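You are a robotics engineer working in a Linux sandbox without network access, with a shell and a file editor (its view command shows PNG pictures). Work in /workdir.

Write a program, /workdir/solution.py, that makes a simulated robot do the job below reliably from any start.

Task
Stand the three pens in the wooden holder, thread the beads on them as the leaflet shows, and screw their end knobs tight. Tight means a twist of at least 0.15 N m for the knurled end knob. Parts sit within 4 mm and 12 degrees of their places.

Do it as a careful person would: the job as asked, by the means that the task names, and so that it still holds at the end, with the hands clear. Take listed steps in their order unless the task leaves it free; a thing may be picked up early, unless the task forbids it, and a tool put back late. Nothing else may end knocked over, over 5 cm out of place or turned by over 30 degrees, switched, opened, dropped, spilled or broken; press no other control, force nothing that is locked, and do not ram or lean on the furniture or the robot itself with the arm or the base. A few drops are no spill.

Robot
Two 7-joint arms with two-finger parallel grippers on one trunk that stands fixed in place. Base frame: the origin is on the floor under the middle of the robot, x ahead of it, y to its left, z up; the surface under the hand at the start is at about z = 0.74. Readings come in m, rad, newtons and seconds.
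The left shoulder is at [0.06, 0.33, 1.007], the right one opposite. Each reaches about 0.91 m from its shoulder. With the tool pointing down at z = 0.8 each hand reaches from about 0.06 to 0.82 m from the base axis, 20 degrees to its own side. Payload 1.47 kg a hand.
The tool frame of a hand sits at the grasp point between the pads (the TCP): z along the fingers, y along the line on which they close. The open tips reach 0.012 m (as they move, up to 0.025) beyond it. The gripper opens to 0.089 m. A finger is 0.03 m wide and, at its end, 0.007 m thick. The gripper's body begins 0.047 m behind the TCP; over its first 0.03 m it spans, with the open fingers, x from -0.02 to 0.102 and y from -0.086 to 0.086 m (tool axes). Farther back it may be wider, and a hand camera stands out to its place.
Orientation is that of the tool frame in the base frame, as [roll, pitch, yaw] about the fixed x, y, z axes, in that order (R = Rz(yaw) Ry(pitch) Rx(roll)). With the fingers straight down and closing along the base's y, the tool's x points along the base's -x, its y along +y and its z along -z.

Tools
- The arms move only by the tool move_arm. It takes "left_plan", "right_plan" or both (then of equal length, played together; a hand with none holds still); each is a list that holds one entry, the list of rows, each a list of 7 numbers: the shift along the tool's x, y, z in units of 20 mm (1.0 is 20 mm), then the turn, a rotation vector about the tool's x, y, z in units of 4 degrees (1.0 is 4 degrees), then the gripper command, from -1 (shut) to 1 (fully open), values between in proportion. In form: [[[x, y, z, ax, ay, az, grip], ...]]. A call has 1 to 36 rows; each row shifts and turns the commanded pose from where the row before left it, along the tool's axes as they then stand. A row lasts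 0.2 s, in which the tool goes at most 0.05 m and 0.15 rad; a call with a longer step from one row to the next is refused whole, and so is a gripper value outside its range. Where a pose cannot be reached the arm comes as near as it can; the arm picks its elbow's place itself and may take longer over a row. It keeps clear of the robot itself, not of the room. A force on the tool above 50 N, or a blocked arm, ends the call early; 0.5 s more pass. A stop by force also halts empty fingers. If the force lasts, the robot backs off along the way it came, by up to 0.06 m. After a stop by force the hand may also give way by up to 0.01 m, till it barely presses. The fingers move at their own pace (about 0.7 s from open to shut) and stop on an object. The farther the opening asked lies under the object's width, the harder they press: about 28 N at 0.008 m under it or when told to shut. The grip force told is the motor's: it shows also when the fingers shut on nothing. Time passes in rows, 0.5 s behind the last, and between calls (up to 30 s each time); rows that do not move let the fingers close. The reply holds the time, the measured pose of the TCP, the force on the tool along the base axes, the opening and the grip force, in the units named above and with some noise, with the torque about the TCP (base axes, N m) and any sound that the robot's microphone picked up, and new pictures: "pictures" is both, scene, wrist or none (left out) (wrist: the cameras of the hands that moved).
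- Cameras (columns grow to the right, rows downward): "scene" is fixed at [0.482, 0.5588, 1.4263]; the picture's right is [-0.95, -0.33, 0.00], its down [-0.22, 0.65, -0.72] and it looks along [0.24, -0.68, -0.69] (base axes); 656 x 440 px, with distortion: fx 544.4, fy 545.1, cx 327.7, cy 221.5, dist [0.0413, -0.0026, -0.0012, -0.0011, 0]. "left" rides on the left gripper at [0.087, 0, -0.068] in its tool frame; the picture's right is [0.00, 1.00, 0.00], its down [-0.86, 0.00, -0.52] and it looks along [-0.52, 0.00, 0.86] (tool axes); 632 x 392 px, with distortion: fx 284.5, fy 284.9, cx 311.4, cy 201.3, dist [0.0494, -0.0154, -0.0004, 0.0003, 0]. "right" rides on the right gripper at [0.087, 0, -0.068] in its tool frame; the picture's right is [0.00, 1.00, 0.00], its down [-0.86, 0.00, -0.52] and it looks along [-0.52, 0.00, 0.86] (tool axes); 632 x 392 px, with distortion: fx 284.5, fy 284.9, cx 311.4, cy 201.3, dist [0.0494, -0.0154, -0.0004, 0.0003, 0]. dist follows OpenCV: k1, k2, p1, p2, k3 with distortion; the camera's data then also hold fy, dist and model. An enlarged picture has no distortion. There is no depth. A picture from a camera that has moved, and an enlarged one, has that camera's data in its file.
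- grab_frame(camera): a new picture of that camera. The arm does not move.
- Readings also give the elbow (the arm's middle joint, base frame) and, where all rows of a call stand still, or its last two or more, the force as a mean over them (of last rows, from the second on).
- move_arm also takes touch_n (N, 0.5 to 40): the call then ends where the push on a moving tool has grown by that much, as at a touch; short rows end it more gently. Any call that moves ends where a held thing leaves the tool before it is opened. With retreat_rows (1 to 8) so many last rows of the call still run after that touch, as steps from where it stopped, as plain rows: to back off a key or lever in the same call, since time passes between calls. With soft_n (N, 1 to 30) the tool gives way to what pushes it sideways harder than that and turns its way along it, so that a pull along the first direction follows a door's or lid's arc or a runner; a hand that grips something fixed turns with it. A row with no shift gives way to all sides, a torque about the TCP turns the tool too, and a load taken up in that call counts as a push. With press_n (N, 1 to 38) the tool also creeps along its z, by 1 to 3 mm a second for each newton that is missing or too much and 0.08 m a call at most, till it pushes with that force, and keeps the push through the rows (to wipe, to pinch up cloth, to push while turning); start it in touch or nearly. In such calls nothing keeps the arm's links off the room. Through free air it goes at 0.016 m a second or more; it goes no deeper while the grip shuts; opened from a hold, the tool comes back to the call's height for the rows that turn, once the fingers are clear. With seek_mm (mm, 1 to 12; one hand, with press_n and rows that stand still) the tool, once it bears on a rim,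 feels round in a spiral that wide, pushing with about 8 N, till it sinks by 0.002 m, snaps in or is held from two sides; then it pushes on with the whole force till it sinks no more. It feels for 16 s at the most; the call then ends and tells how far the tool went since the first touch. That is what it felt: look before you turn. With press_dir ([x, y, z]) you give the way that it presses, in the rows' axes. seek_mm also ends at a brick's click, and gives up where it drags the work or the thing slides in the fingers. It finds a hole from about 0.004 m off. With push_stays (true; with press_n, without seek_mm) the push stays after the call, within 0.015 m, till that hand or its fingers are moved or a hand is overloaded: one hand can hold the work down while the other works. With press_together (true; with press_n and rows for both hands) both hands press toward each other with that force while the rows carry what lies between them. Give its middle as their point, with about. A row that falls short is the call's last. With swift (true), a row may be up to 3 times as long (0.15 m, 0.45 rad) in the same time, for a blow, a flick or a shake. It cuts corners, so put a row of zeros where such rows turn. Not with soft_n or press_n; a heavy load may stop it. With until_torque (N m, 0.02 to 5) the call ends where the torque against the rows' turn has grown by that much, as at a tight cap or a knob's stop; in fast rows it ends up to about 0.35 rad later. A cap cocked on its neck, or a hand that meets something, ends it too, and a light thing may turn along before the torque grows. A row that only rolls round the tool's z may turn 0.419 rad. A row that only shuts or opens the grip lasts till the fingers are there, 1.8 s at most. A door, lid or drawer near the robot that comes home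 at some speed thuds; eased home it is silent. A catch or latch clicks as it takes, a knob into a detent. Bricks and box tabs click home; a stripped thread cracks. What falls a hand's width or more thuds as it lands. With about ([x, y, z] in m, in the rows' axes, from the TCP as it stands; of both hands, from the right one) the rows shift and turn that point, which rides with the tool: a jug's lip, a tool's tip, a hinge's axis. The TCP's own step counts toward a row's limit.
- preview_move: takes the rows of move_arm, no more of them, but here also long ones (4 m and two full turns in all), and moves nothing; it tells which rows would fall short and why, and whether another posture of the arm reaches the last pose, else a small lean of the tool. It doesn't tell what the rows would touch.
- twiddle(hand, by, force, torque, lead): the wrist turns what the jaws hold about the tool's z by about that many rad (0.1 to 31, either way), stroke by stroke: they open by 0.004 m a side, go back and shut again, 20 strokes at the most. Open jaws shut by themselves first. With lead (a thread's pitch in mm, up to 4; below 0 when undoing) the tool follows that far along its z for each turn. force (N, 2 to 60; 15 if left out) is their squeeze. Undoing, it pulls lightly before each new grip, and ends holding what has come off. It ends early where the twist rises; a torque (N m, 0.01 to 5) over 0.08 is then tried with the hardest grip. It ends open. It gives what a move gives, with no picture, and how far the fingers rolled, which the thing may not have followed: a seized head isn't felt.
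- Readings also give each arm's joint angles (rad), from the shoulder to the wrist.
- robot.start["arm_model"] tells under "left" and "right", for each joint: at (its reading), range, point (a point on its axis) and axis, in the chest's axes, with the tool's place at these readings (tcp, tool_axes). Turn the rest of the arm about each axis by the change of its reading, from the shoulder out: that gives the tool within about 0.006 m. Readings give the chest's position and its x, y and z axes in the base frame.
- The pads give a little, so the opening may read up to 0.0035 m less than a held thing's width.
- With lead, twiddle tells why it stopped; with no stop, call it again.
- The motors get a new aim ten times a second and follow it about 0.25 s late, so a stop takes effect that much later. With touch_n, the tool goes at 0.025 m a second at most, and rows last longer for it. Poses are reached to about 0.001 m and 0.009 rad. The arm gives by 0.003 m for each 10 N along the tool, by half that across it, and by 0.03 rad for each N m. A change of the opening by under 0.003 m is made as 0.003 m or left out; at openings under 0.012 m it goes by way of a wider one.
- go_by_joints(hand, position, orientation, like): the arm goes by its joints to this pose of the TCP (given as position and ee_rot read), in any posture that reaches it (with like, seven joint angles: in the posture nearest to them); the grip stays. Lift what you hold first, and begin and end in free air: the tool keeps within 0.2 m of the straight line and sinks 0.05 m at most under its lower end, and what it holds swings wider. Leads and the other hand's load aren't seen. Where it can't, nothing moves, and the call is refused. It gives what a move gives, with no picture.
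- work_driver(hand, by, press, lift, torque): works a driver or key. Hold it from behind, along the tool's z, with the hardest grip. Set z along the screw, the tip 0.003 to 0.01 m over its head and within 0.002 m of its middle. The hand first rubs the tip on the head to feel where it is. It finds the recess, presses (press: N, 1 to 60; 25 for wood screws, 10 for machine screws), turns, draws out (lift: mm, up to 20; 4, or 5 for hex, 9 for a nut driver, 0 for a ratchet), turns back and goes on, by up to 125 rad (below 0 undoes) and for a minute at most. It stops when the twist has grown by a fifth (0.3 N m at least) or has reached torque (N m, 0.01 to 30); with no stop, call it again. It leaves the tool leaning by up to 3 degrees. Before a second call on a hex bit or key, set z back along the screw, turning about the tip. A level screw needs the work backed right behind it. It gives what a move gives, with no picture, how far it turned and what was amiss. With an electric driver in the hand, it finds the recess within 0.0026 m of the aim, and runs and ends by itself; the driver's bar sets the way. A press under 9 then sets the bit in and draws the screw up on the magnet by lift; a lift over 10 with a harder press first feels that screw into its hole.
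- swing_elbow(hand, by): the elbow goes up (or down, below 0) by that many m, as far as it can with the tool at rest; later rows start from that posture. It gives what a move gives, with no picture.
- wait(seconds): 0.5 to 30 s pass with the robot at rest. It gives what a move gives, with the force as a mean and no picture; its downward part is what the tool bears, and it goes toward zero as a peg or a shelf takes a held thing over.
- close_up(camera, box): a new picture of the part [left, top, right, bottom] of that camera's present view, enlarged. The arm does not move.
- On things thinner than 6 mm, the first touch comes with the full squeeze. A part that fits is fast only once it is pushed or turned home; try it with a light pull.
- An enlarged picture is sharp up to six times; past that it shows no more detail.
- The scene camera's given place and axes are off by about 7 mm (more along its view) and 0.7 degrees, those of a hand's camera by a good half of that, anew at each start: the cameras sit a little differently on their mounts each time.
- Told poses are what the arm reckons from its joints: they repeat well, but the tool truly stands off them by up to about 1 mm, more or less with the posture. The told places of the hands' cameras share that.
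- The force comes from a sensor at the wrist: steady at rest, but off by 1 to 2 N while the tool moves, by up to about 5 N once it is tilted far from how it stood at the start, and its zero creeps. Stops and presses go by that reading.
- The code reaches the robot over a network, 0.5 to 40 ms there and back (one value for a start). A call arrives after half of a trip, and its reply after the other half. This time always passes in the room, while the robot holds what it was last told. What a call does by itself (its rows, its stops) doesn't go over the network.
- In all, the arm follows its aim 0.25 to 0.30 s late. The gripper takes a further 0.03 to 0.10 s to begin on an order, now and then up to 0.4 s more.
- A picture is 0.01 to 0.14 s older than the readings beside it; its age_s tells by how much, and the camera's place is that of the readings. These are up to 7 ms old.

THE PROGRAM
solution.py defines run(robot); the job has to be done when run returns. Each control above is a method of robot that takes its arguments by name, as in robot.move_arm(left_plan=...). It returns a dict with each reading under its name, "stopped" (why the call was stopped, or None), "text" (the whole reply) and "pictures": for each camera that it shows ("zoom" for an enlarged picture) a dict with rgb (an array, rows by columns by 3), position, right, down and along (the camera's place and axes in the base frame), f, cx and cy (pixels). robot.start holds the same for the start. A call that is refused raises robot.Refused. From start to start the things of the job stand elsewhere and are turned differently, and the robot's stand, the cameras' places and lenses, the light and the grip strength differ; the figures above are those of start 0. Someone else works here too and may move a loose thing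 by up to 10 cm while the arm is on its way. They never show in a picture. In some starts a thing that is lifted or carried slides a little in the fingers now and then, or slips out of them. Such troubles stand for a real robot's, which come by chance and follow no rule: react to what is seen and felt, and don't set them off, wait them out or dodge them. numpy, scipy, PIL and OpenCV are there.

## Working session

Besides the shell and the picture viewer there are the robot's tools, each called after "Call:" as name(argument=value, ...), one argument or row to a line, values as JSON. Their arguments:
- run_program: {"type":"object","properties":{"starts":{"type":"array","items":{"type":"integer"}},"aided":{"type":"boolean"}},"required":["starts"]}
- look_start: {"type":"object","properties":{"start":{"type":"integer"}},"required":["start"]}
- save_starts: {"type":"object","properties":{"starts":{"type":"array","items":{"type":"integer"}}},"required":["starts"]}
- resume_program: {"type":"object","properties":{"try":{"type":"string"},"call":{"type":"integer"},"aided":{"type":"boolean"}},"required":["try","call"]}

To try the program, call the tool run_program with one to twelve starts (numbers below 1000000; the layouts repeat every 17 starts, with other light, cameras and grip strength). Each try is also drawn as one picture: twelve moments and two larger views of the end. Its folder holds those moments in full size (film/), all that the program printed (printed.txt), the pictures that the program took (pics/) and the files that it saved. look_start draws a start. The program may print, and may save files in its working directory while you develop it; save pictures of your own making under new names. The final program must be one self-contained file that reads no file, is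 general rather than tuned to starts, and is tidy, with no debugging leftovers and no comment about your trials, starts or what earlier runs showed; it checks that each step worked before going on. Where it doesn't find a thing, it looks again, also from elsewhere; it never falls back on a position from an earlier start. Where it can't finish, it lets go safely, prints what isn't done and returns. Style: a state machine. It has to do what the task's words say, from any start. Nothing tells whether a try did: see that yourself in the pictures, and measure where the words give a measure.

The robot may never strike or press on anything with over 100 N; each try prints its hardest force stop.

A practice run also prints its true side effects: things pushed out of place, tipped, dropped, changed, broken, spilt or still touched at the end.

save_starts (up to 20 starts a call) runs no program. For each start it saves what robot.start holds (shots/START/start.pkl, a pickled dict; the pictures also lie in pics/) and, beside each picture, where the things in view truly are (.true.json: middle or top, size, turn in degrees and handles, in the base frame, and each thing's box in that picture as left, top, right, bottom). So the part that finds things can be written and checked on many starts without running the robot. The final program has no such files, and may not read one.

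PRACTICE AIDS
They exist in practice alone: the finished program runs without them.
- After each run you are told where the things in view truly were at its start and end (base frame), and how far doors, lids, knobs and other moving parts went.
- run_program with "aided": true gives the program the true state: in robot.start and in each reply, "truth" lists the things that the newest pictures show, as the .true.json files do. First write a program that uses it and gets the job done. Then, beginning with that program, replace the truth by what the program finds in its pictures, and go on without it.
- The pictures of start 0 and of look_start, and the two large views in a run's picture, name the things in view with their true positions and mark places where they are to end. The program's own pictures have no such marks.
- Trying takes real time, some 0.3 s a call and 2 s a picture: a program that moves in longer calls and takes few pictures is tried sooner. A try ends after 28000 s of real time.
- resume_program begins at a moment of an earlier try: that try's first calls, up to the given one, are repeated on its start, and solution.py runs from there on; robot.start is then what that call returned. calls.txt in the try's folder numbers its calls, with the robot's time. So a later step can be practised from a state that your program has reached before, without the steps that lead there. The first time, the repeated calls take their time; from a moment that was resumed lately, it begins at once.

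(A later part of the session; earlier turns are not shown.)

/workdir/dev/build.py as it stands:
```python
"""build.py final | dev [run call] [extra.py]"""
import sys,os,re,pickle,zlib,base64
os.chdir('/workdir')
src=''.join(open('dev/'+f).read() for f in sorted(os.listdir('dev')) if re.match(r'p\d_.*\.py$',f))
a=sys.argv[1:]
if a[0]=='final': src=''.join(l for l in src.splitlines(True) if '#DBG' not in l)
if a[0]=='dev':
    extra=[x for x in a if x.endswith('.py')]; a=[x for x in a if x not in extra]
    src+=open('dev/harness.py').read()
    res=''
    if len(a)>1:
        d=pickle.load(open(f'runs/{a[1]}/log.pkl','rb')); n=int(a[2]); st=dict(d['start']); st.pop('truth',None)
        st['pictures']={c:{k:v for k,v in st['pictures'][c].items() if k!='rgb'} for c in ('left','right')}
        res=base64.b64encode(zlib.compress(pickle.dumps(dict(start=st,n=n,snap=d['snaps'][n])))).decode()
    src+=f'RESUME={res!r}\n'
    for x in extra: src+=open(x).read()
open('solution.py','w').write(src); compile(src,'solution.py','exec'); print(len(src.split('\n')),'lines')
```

View /workdir/v/a.png

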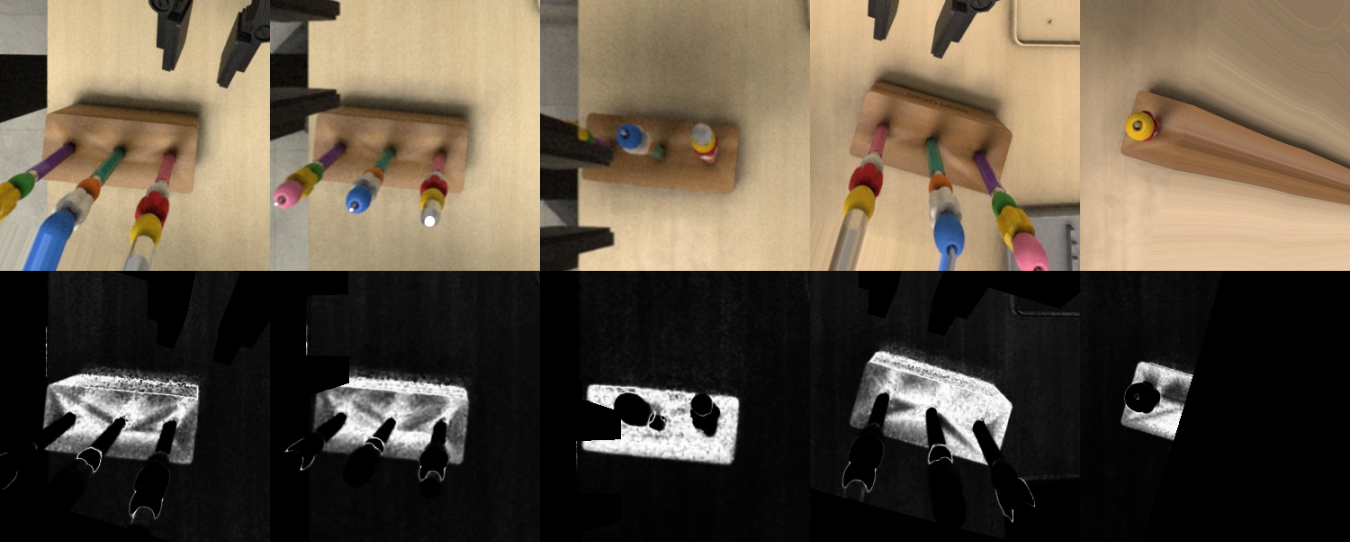

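```bash
cd /workdir && wc -l dev/p*.py dev/harness.py dev/build.py && cat dev/p1_geom.py dev/p2_view.py
```

```text
  103 dev/p1_geom.py
  291 dev/p2_view.py
  110 dev/p3_holder.py
  197 dev/p4_parts.py
  209 dev/p5_hand.py
  411 dev/p6_bench.py
  503 dev/p7_job.py
   87 dev/harness.py
   17 dev/build.py
 1928 total
"""Beaded pens: stand three pens in the holder, thread the beads, screw the knobs tight.

All lengths are in metres and all angles in radians, in the robot's base frame.
"""
import itertools

import cv2
import numpy as np
from scipy.optimize import least_squares
from scipy.spatial.transform import Rotation

MM = 0.001
DEG = np.pi / 180
UP = np.array([0.0, 0.0, 1.0])


# ------------------------------------------------------------------ geometry

def unit(v):
    v = np.asarray(v, float)
    return v / np.maximum(np.linalg.norm(v, axis=-1, keepdims=True), 1e-12)


def norm(v):
    return float(np.linalg.norm(v))


def wrap(angle, period=2 * np.pi):
    return (angle + period / 2) % period - period / 2


def heading(yaw):
    return np.array([np.cos(yaw), np.sin(yaw), 0.0])


def bearing(v):
    return float(np.arctan2(v[1], v[0]))


def at_height(point, z):
    return np.array([point[0], point[1], z])


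def angle_between(a, b):
    return float(np.arccos(np.clip(unit(a) @ unit(b), -1, 1)))


def turn(rotvec):
    return cv2.Rodrigues(np.asarray(rotvec, float))[0]


def rotvec(matrix):
    return Rotation.from_matrix(matrix).as_rotvec()


def frame_along(axis, hint=(1.0, 0.0, 0.0)):
    """Axes whose z is `axis` and whose x is as near to `hint` as can be."""
    z = unit(axis)
    y = np.cross(z, hint)
    if norm(y) < 1e-3:
        y = np.cross(z, np.roll(hint, 1))
    y = unit(y)
    return np.column_stack([np.cross(y, z), y, z])


def tool_axes(azimuth, pitch=0.0):
    """Fingers down with the camera towards `azimuth`, then raised that way by `pitch`."""
    return frame_along(-UP, heading(azimuth)) @ turn([0, pitch, 0])


class Pose:
    """A place `p` and axes `R`; a part's z is its own axis."""

    def __init__(self, p, R=np.eye(3)):
        self.p = np.array(p, float)
        self.R = np.array(R, float)

    @property
    def axis(self):
        return self.R[:, 2]

    def __call__(self, local):
        return np.asarray(local, float) @ self.R.T + self.p

    def __mul__(self, other):
        return Pose(self(other.p), self.R @ other.R)

    def inverse(self):
        return Pose(-self.R.T @ self.p, self.R.T)

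    def local(self, points):
        return (np.asarray(points, float) - self.p) @ self.R

    def shifted(self, by):
        return Pose(self.p + by, self.R)

    def nudged(self, x):
        """Moved by x[:3] and turned by x[3:6], both in its own axes."""
        return Pose(self(x[:3]), self.R @ turn(x[3:6]))


def upright(point, yaw=0.0):
    return Pose(point, turn(UP * yaw))


# ------------------------------------------------------------------ pictures

CAMERA_MOUNT = Pose([0.087, 0.0, -0.068], frame_along([-0.517, 0.0, 0.856], [0.0, 1.0, 0.0]))
FINGER_HALF_WIDTH = 0.0165
FINGER_BLOCKS = ((-0.001, 0.010, -0.05, 0.026), (0.0, 0.016, -0.05, 0.006), (0.0, 0.05, -0.06, -0.018))
COLOUR_MIX = np.array([[0.33, 0.34, 0.33], [1.1, -1.1, 0.0], [0.45, 0.45, -0.9]], np.float32)


class View:
    """One picture. `fix` is the camera's true seat relative to its told place; `table` the table's colour."""

    def __init__(self, picture, fix=Pose([0, 0, 0]), mount=CAMERA_MOUNT, table=(100, 90, 70), opening=0.09):
        self.rgb = np.asarray(picture['rgb'])
        self.table = np.asarray(table, np.float32)
        self.opening = opening
        axes = np.column_stack([picture['right'], picture['down'], picture['along']])
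        self.told = Pose(picture['position'], Rotation.from_matrix(axes).as_matrix())
        self.pose = self.told * fix
        self.tool = self.told * mount.inverse()
        self.focal = np.array([picture['f'], picture.get('fy', picture['f'])], float)
        self.centre = np.array([picture['cx'], picture['cy']], float)
        self.dist = np.array(picture.get('dist', np.zeros(5)), float)
        self.size = np.array(self.rgb.shape[1::-1])
        self.floor = 0.12 * float(np.percentile(self.rgb[::4, ::4], 90)) + 2
        self._blurred = {}

    @property
    def eye(self):
        return self.pose.p

    def pixels(self, local):
        depth = np.maximum(local[..., 2], 1e-3)
        x = np.clip(local[..., 0] / depth, -2, 2)
        y = np.clip(local[..., 1] / depth, -2, 2)
        k1, k2, p1, p2, _ = self.dist
        r2 = x * x + y * y
        gain = 1 + k1 * r2 + k2 * r2 * r2
        u = x * gain + 2 * p1 * x * y + p2 * (r2 + 2 * x * x)
        v = y * gain + 2 * p2 * x * y + p1 * (r2 + 2 * y * y)
        return np.stack([u, v], -1) * self.focal + self.centre

    def project(self, points):
        return self.pixels(self.pose.local(points))

    def inside(self, uv, margin=2):
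        return np.all((uv >= margin) & (uv <= self.size - 1 - margin), axis=-1)

    def ray(self, uv):
        uv = np.asarray(uv, float)
        local = np.r_[(uv - self.centre) / self.focal, 1.0]
        for _ in range(8):
            local[:2] += (uv - self.pixels(local)) / self.focal * 0.9
        return unit(self.pose.R @ local)

    def on_level(self, uv, z):
        ray = self.ray(uv)
        return self.eye + ray * (z - self.eye[2]) / ray[2]

    def scale(self, point):
        """Pixels per metre at that point."""
        return self.focal[0] / max(self.pose.local(point)[2], 0.01)

    def blurred(self, blur):
        if blur not in self._blurred:
            self._blurred[blur] = cv2.GaussianBlur(self.rgb.astype(np.float32), (0, 0), blur)
        return self._blurred[blur]

    def tones(self, blur):
        """Log brightness and two log colour ratios."""
        return np.log(self.blurred(blur) + self.floor) @ COLOUR_MIX.T

    def colours(self, points):
        uv = self.project(points)
        return sample(self.blurred(1.1), uv[None])[0][self.inside(uv)]

    def tint(self, rgb):
        """The same three tones, counted from those of the table."""
        floor = 0.04 * self.table.mean()
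        return np.log((rgb + floor) / (self.table + floor)) @ COLOUR_MIX.T


def sample(image, uv, border=cv2.BORDER_REPLICATE):
    uv = uv.astype(np.float32)
    return cv2.remap(image, uv[..., 0], uv[..., 1], cv2.INTER_LINEAR, borderMode=border)


def behind_fingers(view, points):
    """Which of the points the hand's own fingers hide."""
    eye, half = view.tool.local(view.eye), view.opening / 2
    rays = view.tool.local(points) - eye
    hidden = np.zeros(rays.shape[:-1], bool)
    for inner, outer, low, high in FINGER_BLOCKS:
        for side in (1, -1):
            a = (np.array([-FINGER_HALF_WIDTH, side * (half + inner), low]) - eye) / (rays + 1e-9)
            b = (np.array([FINGER_HALF_WIDTH, side * (half + outer), high]) - eye) / (rays + 1e-9)
            enter, leave = np.minimum(a, b).max(-1), np.maximum(a, b).min(-1)
            hidden |= (enter < leave) & (enter < 1) & (leave > 0)
    return hidden


class Plan:
    """A picture redrawn as a map of the level plane at height z."""

    def __init__(self, view, z, low, high, step=MM):
        self.view, self.z, self.step = view, z, step
        self.low = np.array(low[:2], float)
        x, y = np.meshgrid(np.arange(low[0], high[0], step), np.arange(low[1], high[1], step))
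        self.points = np.stack([x, y, np.full_like(x, z)], -1)
        self.uv = view.project(self.points)
        self.seen = view.inside(self.uv) & (view.pose.local(self.points)[..., 2] > 0.02)
        self.seen[self.seen] = ~behind_fingers(view, self.points[self.seen])
        blur = max(0.7, 0.4 * step * view.scale(view.on_level(view.size / 2, z)))
        self.tint = view.tint(sample(view.blurred(blur), self.uv))

    def point(self, column_row):
        return np.r_[self.low + np.asarray(column_row) * self.step, self.z]

    def cells(self, points):
        return (np.asarray(points)[..., :2] - self.low) / self.step

    def covered(self, points):
        """The cells that a body with these corner points hides."""
        eye = self.view.eye
        return polygon(self.seen.shape, self.cells(eye + (points - eye) * (self.z - eye[2]) / (points - eye)[:, 2:])) > 0

    def edges(self):
        """The cells in which something other than a bare surface shows."""
        tint = cv2.GaussianBlur(self.tint, (0, 0), 0.8)
        slope = np.sqrt((cv2.Sobel(tint, cv2.CV_32F, 1, 0) ** 2 + cv2.Sobel(tint, cv2.CV_32F, 0, 1) ** 2).sum(-1)) / 8
        return (slope > 0.045) & self.seen

    def at(self, cell_map, points):
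        return sample(cell_map.astype(np.float32), self.cells(points)[None], cv2.BORDER_CONSTANT)[0]


def polygon(shape, cells):
    mask = np.zeros(shape, np.float32)
    cv2.fillConvexPoly(mask, cv2.convexHull(np.round(cells * 8).astype(np.int32)), 1.0, cv2.LINE_8, 3)
    return mask


# ------------------------------------------------------------------ outlines
# An outline is a list of edges in a part's own axes. An edge is (name, points, tangents).

def line(name, a, b, count):
    a, b = np.array(a, float), np.array(b, float)
    share = (np.arange(count)[:, None] + 0.5) / count
    return name, a + share * (b - a), np.tile(unit(b - a), (count, 1))


def ring(name, radius, z, count, start=0.0, span=2 * np.pi):
    a = start + span * (np.arange(count) + 0.5) / count
    points = np.column_stack([radius * np.cos(a), radius * np.sin(a), np.full(count, z)])
    return name, points, np.column_stack([-np.sin(a), np.cos(a), np.zeros(count)])


def only(edge, keep):
    return edge[0], edge[1][keep], edge[2][keep]


def moved(edge, pose):
    return edge[0], pose(edge[1]), edge[2] @ pose.R.T


def flanks(name, radius, z0, z1, eye, count):
    """The two sides of a cylinder as seen from `eye`."""
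    swing = np.arccos(min(radius / max(norm(eye[:2]), 1e-6), 1.0))
    sides = [radius * heading(bearing(eye) + sign * swing) for sign in (1, -1)]
    return [line(name, sides[0] + UP * z0, sides[0] + UP * z1, count),
            line(name, sides[1] + UP * z1, sides[1] + UP * z0, count)]


def hexagon(flats, z=0.0):
    return np.array([flats / np.sqrt(3) * heading((30 + 60 * k) * DEG) + UP * z for k in range(6)])


class Trace:
    """A part's outline as it falls in one view."""

    def __init__(self, view, outline, pose, hidden=None):
        edges = [e for e in outline(pose.local(view.eye)) if len(e[1])]
        self.view = view
        names = np.concatenate([[e[0]] * len(e[1]) for e in edges])
        local = np.vstack([e[1] for e in edges])
        tangents = np.vstack([e[2] for e in edges])
        uv = view.project(pose(local))
        along = unit(view.project(pose(local + 0.1 * MM * tangents)) - uv)
        keep = view.inside(uv, 4)
        if hidden is not None:
            keep &= ~hidden(view, pose(local))
        self.names, self.local, self.uv, self.along = names[keep], local[keep], uv[keep], along[keep]
        self.across = self.along[:, ::-1] * [1, -1]

    def slopes(self, pose):
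        """How each point's pixel moves with the six ways of nudging the pose."""
        return np.stack([(self.view.project(pose.nudged(step)(self.local)) - self.uv) / 1e-5
                         for step in 1e-5 * np.eye(6)], -1)

    def edges(self, reach, blur):
        """For each point the nearby edge: its offset in pixels and its strength."""
        offsets = np.arange(-reach - 1, reach + 1.01, 0.5)
        lines = self.uv[:, None] + offsets[:, None] * self.across[:, None]
        image = self.view.blurred(blur)
        profile = np.mean([sample(image, lines + shift * blur * self.along[:, None])
                           for shift in (-3, -1.5, 0, 1.5, 3)], 0)
        profile = (profile / (profile.mean(1, keepdims=True) + self.view.floor)) @ COLOUR_MIX.T
        strength = np.linalg.norm(profile[:, 2:] - profile[:, :-2], axis=-1) * blur
        offsets = offsets[1:-1]
        left, mid, right = strength[:, :-2], strength[:, 1:-1], strength[:, 2:]
        worth = (mid > left) * (mid >= right) * mid / (mid + 0.03)
        worth = worth * np.exp(-0.5 * (offsets[1:-1] / (0.8 * reach)) ** 2)
        rows, best = np.arange(len(mid)), worth.argmax(1)
        a, b, c = left[rows, best], mid[rows, best], right[rows, best]
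        fine = np.clip(0.25 * (a - c) / np.minimum(a - 2 * b + c, -1e-9), -0.5, 0.5)
        return offsets[1:-1][best] + fine, b * (worth[rows, best] > 0)

    def match_map(self, reach, shrink):
        """How well the outline matches for each shift of it in the picture."""
        tones = cv2.resize(self.view.tones(0.6 + 0.5 * shrink), None, fx=1 / shrink, fy=1 / shrink,
                           interpolation=cv2.INTER_AREA)
        gx, gy = cv2.Sobel(tones, cv2.CV_32F, 1, 0) / 8, cv2.Sobel(tones, cv2.CV_32F, 0, 1) / 8
        xx, yy, xy = (gx * gx).sum(-1), (gy * gy).sum(-1), (gx * gy).sum(-1)
        damp = xx + yy + 2 * np.median(xx + yy) + 1e-5
        n = int(np.ceil(reach / shrink))
        cos2, sin2 = np.pad((xx - yy) / damp, n + 1), np.pad(2 * xy / damp, n + 1)
        total = np.zeros((2 * n + 1, 2 * n + 1), np.float32)
        cells = np.round((self.uv + 0.5) / shrink - 0.5).astype(int) + 1
        for (u, v), (a, b) in zip(cells, self.across):
            window = np.s_[v:v + 2 * n + 1, u:u + 2 * n + 1]
            total += np.float32(a * a - b * b) * cos2[window] + np.float32(2 * a * b) * sin2[window]
        return total / max(len(cells), 1), (np.arange(2 * n + 1) - n) * shrink


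def search(view, outline, pose, spread, reach, hidden=None):
    """Slide the outline over the picture by up to `reach`; gives the best pose and its match."""
    trace = Trace(view, outline, pose, hidden)
    if len(trace.uv) < 8:
        return pose, 0.0
    pixels = reach * view.scale(pose(trace.local.mean(0)))
    total, shifts = trace.match_map(pixels, int(np.clip(round(view.scale(pose.p) * 0.15 * MM), 1, 3)))
    total -= 0.03 * (shifts[:, None] ** 2 + shifts ** 2) / pixels ** 2
    row, column = np.unravel_index(total.argmax(), total.shape)
    slopes = trace.slopes(pose).reshape(-1, 6) * spread
    wanted = np.tile([shifts[column], shifts[row]], len(trace.uv))
    step = np.linalg.solve(slopes.T @ slopes + len(wanted) * 0.3 * np.eye(6), slopes.T @ wanted)
    return pose.nudged(step * spread), float(total.max())


class Fit:
    """A part's pose refined on the edges in one or more views.

    `spread` is how far the pose may be from `prior` in each of its six ways, and `support` the
    share of each named edge that was found where the fitted outline has it.
    """

    def __init__(self, views, outline, pose, spread, hidden=None, prior=None, reaches=(7, 4, 3, 2)):
        prior = prior or pose
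        spread = np.asarray(spread, float)
        self.pose, self.support, self.share, self.count = pose, {}, 0.0, 0
        for reach in reaches:
            rows, offsets, weights, names = [], [], [], []
            for view in views:
                trace = Trace(view, outline, self.pose, hidden)
                if len(trace.uv):
                    offset, strength = trace.edges(reach, 1.5 if reach > 4 else 1.1)
                    rows.append(np.einsum('ni,nij->nj', trace.across, trace.slopes(self.pose)))
                    offsets.append(offset)
                    weights.append(strength ** 2 / (strength ** 2 + 0.02 ** 2))
                    names.append(trace.names)
            if not rows:
                return
            rows, offsets = np.vstack(rows) * spread, np.concatenate(offsets)
            weights, names = np.concatenate(weights), np.concatenate(names)
            drift = self.pose.inverse() * prior
            pull = np.r_[drift.p, rotvec(drift.R)] / spread
            step = np.zeros(6)
            for width in (reach, 0.5 * reach, 0.3 * reach, 0.3 * reach, 0.3 * reach):
                w = weights / (1 + ((offsets - rows @ step) / width) ** 2) ** 2
                step = np.linalg.solve(rows.T @ (rows * w[:, None]) + np.eye(6), rows.T @ (offsets * w) + pull)
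            self.pose = self.pose.nudged(step * spread)
        good = np.exp(-0.5 * (offsets - rows @ step) ** 2) * np.minimum(weights / 0.4, 1)
        self.count = len(good)
        self.support = {str(name): float(good[names == name].mean()) for name in set(names)}
        self.share = float(good.mean())


def spread(x, y, z, tilt, spin):
    """How unsure a pose is: millimetres along its axes, degrees of tilt and of spin."""
    return np.array([x * MM, y * MM, z * MM, tilt * DEG, tilt * DEG, spin * DEG])
```

```bash
cd /workdir && cat dev/p3_holder.py dev/p4_parts.py
```

```text
# ------------------------------------------------------------------ the holder
# Its pose is the middle of its top, with x along the row of holes.

TABLE = 0.74
HOLDER_SIZE = np.array([170, 75, 42]) * MM
HOLDER_TOP = TABLE + HOLDER_SIZE[2]
HOLES = {k: np.array([k * 56 * MM, 0.0, -1.2 * MM]) for k in (-1, 0, 1)}
DESK = np.array([0.28, -0.62]), np.array([0.95, 0.55])      # where things are looked for

TINTS = {'table': (0.0, 0.0), 'wood': (0.19, 0.28), 'grey': (-0.1, -0.21), 'white': (-0.06, -0.15),
         'pink': (0.5, -0.14), 'teal': (-1.2, -0.62), 'purple': (0.34, -0.67), 'red': (1.1, 0.26),
         'orange': (0.52, 0.81), 'yellow': (0.12, 1.15), 'green': (-0.7, 0.17), 'blue': (-0.62, -0.82)}


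def likeness(tint, colour):
    """From 0 to 1: how much these tints look like that colour, in light or in shade."""
    wanted = np.array(TINTS[colour], np.float32)
    size = norm(wanted)
    stronger = tint[..., 1:] @ wanted / size - size
    aside = tint[..., 1:] @ wanted[::-1].dot([[1, 0], [0, -1]]).astype(np.float32) / size
    like = np.exp(-0.5 * (stronger / (0.03 + 0.3 * size)) ** 2 - 0.5 * (aside / (0.04 + 0.11 * size)) ** 2)
    return (like * (tint[..., 0] > (-0.7 if colour == 'white' else -1.7))).astype(np.float32)


def hole_outline(eye):
    corners = hexagon(12.4 * MM)
    return [line('hole', 0.85 * corners[i - 1] + 0.15 * corners[i], 0.15 * corners[i - 1] + 0.85 * corners[i], 4)
            for i in range(6)]


def holder_outline(eye):
    x, y, _ = HOLDER_SIZE / 2
    edges = []
    for sign in (1, -1):
        edges.append(line('side', [sign * (8 * MM - x), sign * y, 0], [sign * (x - 8 * MM), sign * y, 0], 30))
        edges.append(line('end', [sign * x, sign * (y - 8 * MM), 0], [sign * x, sign * (8 * MM - y), 0], 20))
    return edges


def holder_corners(holder, grow=0.0, z=0.0):
    x, y, _ = HOLDER_SIZE / 2 + grow
    return holder([[x, y, z], [-x, y, z], [-x, -y, z], [x, -y, z]])


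def spot_holder(view):
    """The holder's rough pose from the patch of wood colour, or None."""
    plan = Plan(view, HOLDER_TOP, *DESK, step=2 * MM)
    wood = (likeness(plan.tint, 'wood') > 0.25) & plan.seen
    vote = np.where(wood, 1.0, -0.6 * plan.seen).astype(np.float32)
    rough = plan.point(np.unravel_index(cv2.blur(vote, (35, 35)).argmax(), vote.shape)[::-1])
    shift = (view.eye - rough) * HOLDER_SIZE[2] / (view.eye[2] - TABLE)
    best = 0.0, None
    for yaw in np.arange(0, 180, 3) * DEG:
        top = holder_corners(upright([0, 0, 0], yaw))
        shape = polygon((141, 141), np.vstack([top, top + shift])[:, :2] / plan.step + 70)
        score = cv2.filter2D(vote, -1, shape, borderType=cv2.BORDER_CONSTANT) / shape.sum()
        if score.max() > best[0]:
            best = score.max(), upright(plan.point(np.unravel_index(score.argmax(), score.shape)[::-1]), yaw)
    return best[1] if best[0] > 0.6 else None


def fit_holder(view, holder, reach=8 * MM):
    """The holder's pose from the edges of its top, or None if it is not about there."""
    pose, _ = search(view, holder_outline, holder, spread(8, 8, 0.01, 0.01, 0.1), reach, behind_fingers)
    fit = Fit([view], holder_outline, pose, spread(5, 5, 0.3, 0.05, 4), behind_fingers, reaches=(10, 7, 4, 3, 2))
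    if min(fit.support.get('side', 0), fit.support.get('end', 0)) < 0.45:
        return None
    return upright(at_height(fit.pose.p, HOLDER_TOP), bearing(fit.pose.R[:, 0]))


def sight_holes(view, holder):
    """The pixel of each empty hole that this view shows."""
    found = {}
    for k, hole in HOLES.items():
        pose, match = search(view, hole_outline, holder * Pose(hole), spread(9, 9, 0.01, 0.01, 0.01), 20 * MM,
                             behind_fingers)
        fit = Fit([view], hole_outline, pose, spread(2, 2, 15, 0.01, 5), behind_fingers, reaches=(4, 3, 2))
        if fit.share > 0.7 and fit.count == 24:
            found[k] = view.project(fit.pose.p)
    return found


def calibrate(views, holder):
    """How the camera sits on its mount, the holder's pose, and the miss that is left (m)."""
    sightings = [(view, HOLES[k], uv) for view in views for k, uv in sight_holes(view, holder).items()]
    if len(sightings) < 7:
        return None
    unsure = np.r_[spread(4, 4, 6, 0.5, 0.5), spread(20, 20, 0.7, 0.05, 10)]

    def unpack(x):
        return Pose([0, 0, 0]).nudged((x * unsure)[:6]), holder.nudged((x * unsure)[6:])

    def misses(x):
        fix, pose = unpack(x)
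        return np.concatenate([(view.pixels((view.told * fix).local(pose(hole))) - uv) / view.scale(pose.p)
                               for view, hole, uv in sightings])

    best = least_squares(lambda x: np.r_[misses(x) / (0.25 * MM), 0.7 * x], np.zeros(12), loss='soft_l1').x
    return (*unpack(best), float(np.percentile(np.abs(misses(best)), 80)))


def lettering(view, holder, side):
    """How much print there is on the long face at that side (1 or -1) of the holder."""
    x, z = np.meshgrid(np.arange(-60, 60, 0.5) * MM, np.arange(-34, -8, 0.5) * MM)
    face = holder(np.stack([x, np.full_like(x, side * HOLDER_SIZE[1] / 2), z], -1))
    tone = view.tint(sample(view.blurred(1.1), view.project(face)))[..., 0]
    ink = cv2.morphologyEx(cv2.GaussianBlur(tone, (0, 0), 1), cv2.MORPH_BLACKHAT, np.ones((1, 13), np.uint8))
    return float(np.percentile(ink, 95))


# ------------------------------------------------------------------ beads and knobs
# Their pose is their middle, with z along the bore.

BEAD_COLOURS = ('white', 'pink', 'red', 'orange', 'yellow', 'green', 'blue')
PART_HEIGHT = 16 * MM
TRAY_FLOOR = TABLE + 4 * MM
PETAL_CENTRE = 0.517        # a petal is a circle around this share of the flower's radius


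class Turned:
    """The outline of a bead or knob, from its profile (radius, z) and the rings on it, in mm."""

    def __init__(self, profile, rings, petals=0):
        profile = np.array(profile, float) * MM
        self.rings, self.petals = rings, petals
        self.radius = profile[:, 0].max()
        steps = np.linspace(0, len(profile) - 1, 25)
        radius, z = (np.interp(steps, np.arange(len(profile)), column)[:, None] for column in profile.T)
        a = np.arange(180) * 2 * DEG
        if petals:
            off = wrap(a, 2 * np.pi / petals)
            radius = radius * (PETAL_CENTRE * np.cos(off) + np.sqrt((1 - PETAL_CENTRE) ** 2 - (PETAL_CENTRE * np.sin(off)) ** 2))
        self.surface = np.stack([radius * np.cos(a), radius * np.sin(a), z + 0 * a], -1).reshape(-1, 3)

    def __call__(self, eye):
        edges = [self.silhouette(eye)]
        for name, radius, z, widest in self.rings:
            if angle_between(eye - UP * z * MM, UP * z) < widest * DEG:
                edges.append(ring(name, radius * MM, z * MM, 20))
        return edges

    def silhouette(self, eye, sectors=100):
        seen = self.surface @ frame_along(eye)
        flat = seen[:, :2] / (norm(eye) - seen[:, 2:])
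        sector = (np.arctan2(flat[:, 1], flat[:, 0]) / (2 * np.pi) * sectors + sectors).astype(int) % sectors
        order = np.lexsort((np.linalg.norm(flat, axis=1), sector))
        rim = self.surface[order[np.r_[np.diff(sector[order]) > 0, True]]]
        return 'rim', rim[::2], unit(np.roll(rim, -1, 0) - np.roll(rim, 1, 0))[::2]

    def standing(self):
        return [turn(UP * yaw) for yaw in (np.arange(6) * 12 * DEG if self.petals else [0.0])]

    def toppled(self):
        """Every other way in which it may have come to rest."""
        tilts = {ROUND: (30, 50, 70, 90), FLOWER: (90,), KNOB: (90, 135, 180)}[self]
        return [frame_along(heading(yaw) * np.sin(tilt * DEG) + UP * np.cos(tilt * DEG), UP) @ spin
                for tilt in tilts for yaw in np.arange(16 if tilt < 180 else 1) * 22.5 * DEG
                for spin in self.standing()[::3]]


def both_ends(*rings):
    return [(name, radius, end * z, widest) for end in (1, -1) for name, radius, z, widest in rings]


BORE = both_ends(('mouth', 3.35, 8.0, 70), ('bore', 2.12, 6.85, 40))
ROUND = Turned([(9.5 * np.cos(a), 9.5 * np.sin(a)) for a in np.linspace(-1, 1, 25)],
               BORE + both_ends(('flat', 5.27, 8.0, 70)))
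FLOWER = Turned([(7.75, -8), (11.13, -6), (11.6, -3), (11.94, 0), (11.6, 3), (11.13, 6), (7.75, 8)], BORE, petals=5)
KNOB = Turned([(6.3, -8), (6.9, -7.4), (6.9, 2.85), (6.7, 4.05), (2.96, 8)],
              [('flat', 2.96, 8, 70), ('shoulder', 6.7, 4.05, 45)])


def peaks(score, least, apart, count=5):
    """The (row, column) of the highest tops of a map."""
    tops = np.argwhere((score >= cv2.dilate(score, np.ones((apart, apart), np.uint8))) & (score > least))
    return sorted(tops, key=lambda top: -score[tuple(top)])[:count]


def colour_spots(view, colour):
    """Where there are patches of that colour of about a bead's size."""
    plan = Plan(view, TRAY_FLOOR + 10 * MM, *DESK, step=2 * MM)
    r = np.hypot(*np.mgrid[-11:12, -11:12]) * plan.step
    disc, around = r < 8.5 * MM, (r > 16 * MM) & (r < 22 * MM)
    kernel = (disc / disc.sum() - 2 * around / around.sum()).astype(np.float32)
    score = cv2.filter2D(likeness(plan.tint, colour) * plan.seen, -1, kernel)
    return [plan.point(top[::-1]) for top in peaks(score, 0.15, 11)]


def outline_spots(view, shape, orientations):
    """Where in an enlarged picture the shape's outline matches."""
    z = TRAY_FLOOR + PART_HEIGHT / 2
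    middle = view.on_level(view.size / 2, z)
    shrink = int(np.clip(round(view.scale(middle) * 0.4 * MM), 1, 3))
    maps = [Trace(view, shape, Pose(middle, axes)).match_map(view.size[0] / 2, shrink) for axes in orientations]
    shifts = maps[0][1]
    tops = peaks(np.max([total for total, _ in maps], 0), 0.22, int(view.scale(middle) * 16 * MM / shrink))
    return [view.on_level(view.size / 2 + shifts[top[::-1]], z) for top in tops]


def fit_resting(view, shape, point, orientations, reach=7 * MM):
    """The best fit of a shape that rests near that point in one of these orientations."""
    starts = [search(view, shape, Pose(point, axes), spread(5, 5, 5, 0.01, 0.01), reach, behind_fingers)
              for axes in orientations]
    starts.sort(key=lambda start: -start[1])
    tilt = 1.0 if orientations[0][2, 2] > 0.99 else 10.0
    fits = [Fit([view], shape, Pose(view.on_level(view.project(pose.p), point[2]), pose.R),
                spread(3, 3, 3, tilt, 10 if shape.petals else 0.01), behind_fingers) for pose, _ in starts[:4]]
    return max(fits, key=lambda fit: fit.share * (fit.count > 25))


def colour_at(view, point):
    """The name of the colour of the bead at that point."""
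    facing = Pose(point, frame_along(view.eye - point))
    points = np.vstack([ring('', radius * MM, 0.0, 16)[1] for radius in (4, 5.5, 7)])
    tint = np.median(view.tint(sample(view.blurred(1.1), view.project(facing(points))[None])[0]), 0)
    likes = {colour: float(likeness(tint, colour)) for colour in BEAD_COLOURS}
    print('      tint', tint, max(likes, key=likes.get), round(max(likes.values()), 2))  #DBG
    return max(likes, key=likes.get) if max(likes.values()) > 0.001 else None


def identify(view, shape, point):
    """The pose of the part near that point if it has that shape, be it standing or toppled."""
    rivals = (KNOB, ROUND) if shape is KNOB else (ROUND, FLOWER)
    fits = [(rival, fit_resting(view, rival, point, rival.standing())) for rival in rivals]
    if max(fit.share for _, fit in fits) < 0.75:
        fits += [(rival, fit_resting(view, rival, point, rival.toppled())) for rival in rivals]
    best, fit = max(fits, key=lambda pair: pair[1].share)
    print('   candidate', point, [round(f.share, 2) for _, f in fits], fit.pose.p, fit.pose.axis)  #DBG
    return fit.pose if best is shape and fit.share > 0.55 else None


# ------------------------------------------------------------------ pens
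# A pen's pose is its tip, with z towards the rod and two corners of the barrel along y.

PEN_COLOURS = ('pink', 'teal', 'purple')        # left to right, seen from the holder's lettered side
BARREL = 13 * MM, 82 * MM
COLLAR_TOP = 86 * MM
PEN_LENGTH = 140 * MM
PEN_SEATED = TABLE + 6 * MM         # height of the tip in the holder
PEN_ON_RAILS = TABLE + 18 * MM      # height of its axis


def pen_outline(eye):
    corners = hexagon(12 * MM)
    facing = [np.dot(eye - corners[i], corners[i] + corners[i - 1]) > 0 for i in range(6)]
    edges = flanks('rod', 1.5 * MM, COLLAR_TOP + 8 * MM, PEN_LENGTH - 2 * MM, eye, 7)
    for i in range(6):
        if facing[i] != facing[(i + 1) % 6]:
            edges.append(line('barrel', corners[i] + UP * (BARREL[0] + 2 * MM), corners[i] + UP * BARREL[1], 20))
        if facing[i]:
            for z, shrink in ((BARREL[0] - MM, 0.85), (BARREL[1], 1.0)):
                edges.append(line('end', shrink * corners[i - 1] + UP * z, shrink * corners[i] + UP * z, 3))
    if eye[2] > COLLAR_TOP + 10 * MM:
        edges.append(ring('collar', 5.6 * MM, COLLAR_TOP, 12))
    for side in (1, -1):
        across = heading(bearing(eye) + side * np.pi / 2)
        edges.append(line('cone', across * 0.6 * MM, across * 4.4 * MM + UP * 10 * MM, 5))
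    return edges


def pen_spots(view, colour):
    """Middle and direction of each barrel-sized patch of that colour."""
    plan = Plan(view, PEN_ON_RAILS, *DESK, step=2 * MM)
    like = np.sqrt(likeness(plan.tint, colour)) * plan.seen
    rows, columns = np.mgrid[-26:27, -26:27] * plan.step
    yaws, scores = np.arange(0, 180, 4) * DEG, []
    for yaw in yaws:
        along = np.abs(columns * np.cos(yaw) + rows * np.sin(yaw))
        across = np.abs(rows * np.cos(yaw) - columns * np.sin(yaw))
        inside = (along < 35 * MM) & (across < 6.5 * MM)
        around = (along < 48 * MM) & (across < 20 * MM) & ((along > 38 * MM) | (across > 10 * MM))
        scores.append(cv2.filter2D(like, -1, (inside / inside.sum() - 2 * around / around.sum()).astype(np.float32)))
    return [(plan.point(top[::-1]), yaws[np.argmax(scores, 0)[tuple(top)]])
            for top in peaks(np.max(scores, 0), 0.25, 25, 3)]


def lying_pen(middle, yaw):
    return Pose(middle - heading(yaw) * np.mean(BARREL), frame_along(heading(yaw), UP))


def fit_lying_pen(view, pen):
    pose, _ = search(view, pen_outline, pen, spread(0.01, 6, 6, 0.01, 0.01), 8 * MM, behind_fingers)
    return Fit([view], pen_outline, pose, [6 * MM, 4 * MM, 4 * MM, 4 * DEG, 1.5 * DEG, 2 * DEG], behind_fingers,
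               reaches=(10, 7, 4, 3, 2))


def pen_colour(view, pen):
    """Which pen's colour the barrel has."""
    points = pen(np.outer(np.linspace(0.02, 0.075, 12), UP))
    tint = np.median(view.tint(sample(view.blurred(1.1), view.project(points)[None])[0]), 0)
    return min(PEN_COLOURS, key=lambda colour: norm(tint[1:] - TINTS[colour]))


def fit_standing_pen(view, pen):
    def hidden(view, points):
        return behind_fingers(view, points) | (points[:, 2] < HOLDER_TOP + 2 * MM)

    pose, _ = search(view, pen_outline, pen, spread(3, 3, 3, 0.01, 0.01), 5 * MM, hidden)
    return Fit([view], pen_outline, pose, spread(1.5, 1.5, 4, 1, 4), hidden, prior=pen)


def rod_outline(eye, length):
    """The top `length` of a rod, in axes at its top."""
    edges = [ring('top', 0.85 * MM, 0.0, 12), ring('edge', 1.5 * MM, -0.7 * MM, 10, bearing(eye) + np.pi / 2, np.pi)]
    return edges + flanks('rod', 1.5 * MM, -length, -1.5 * MM, eye, 10)
```

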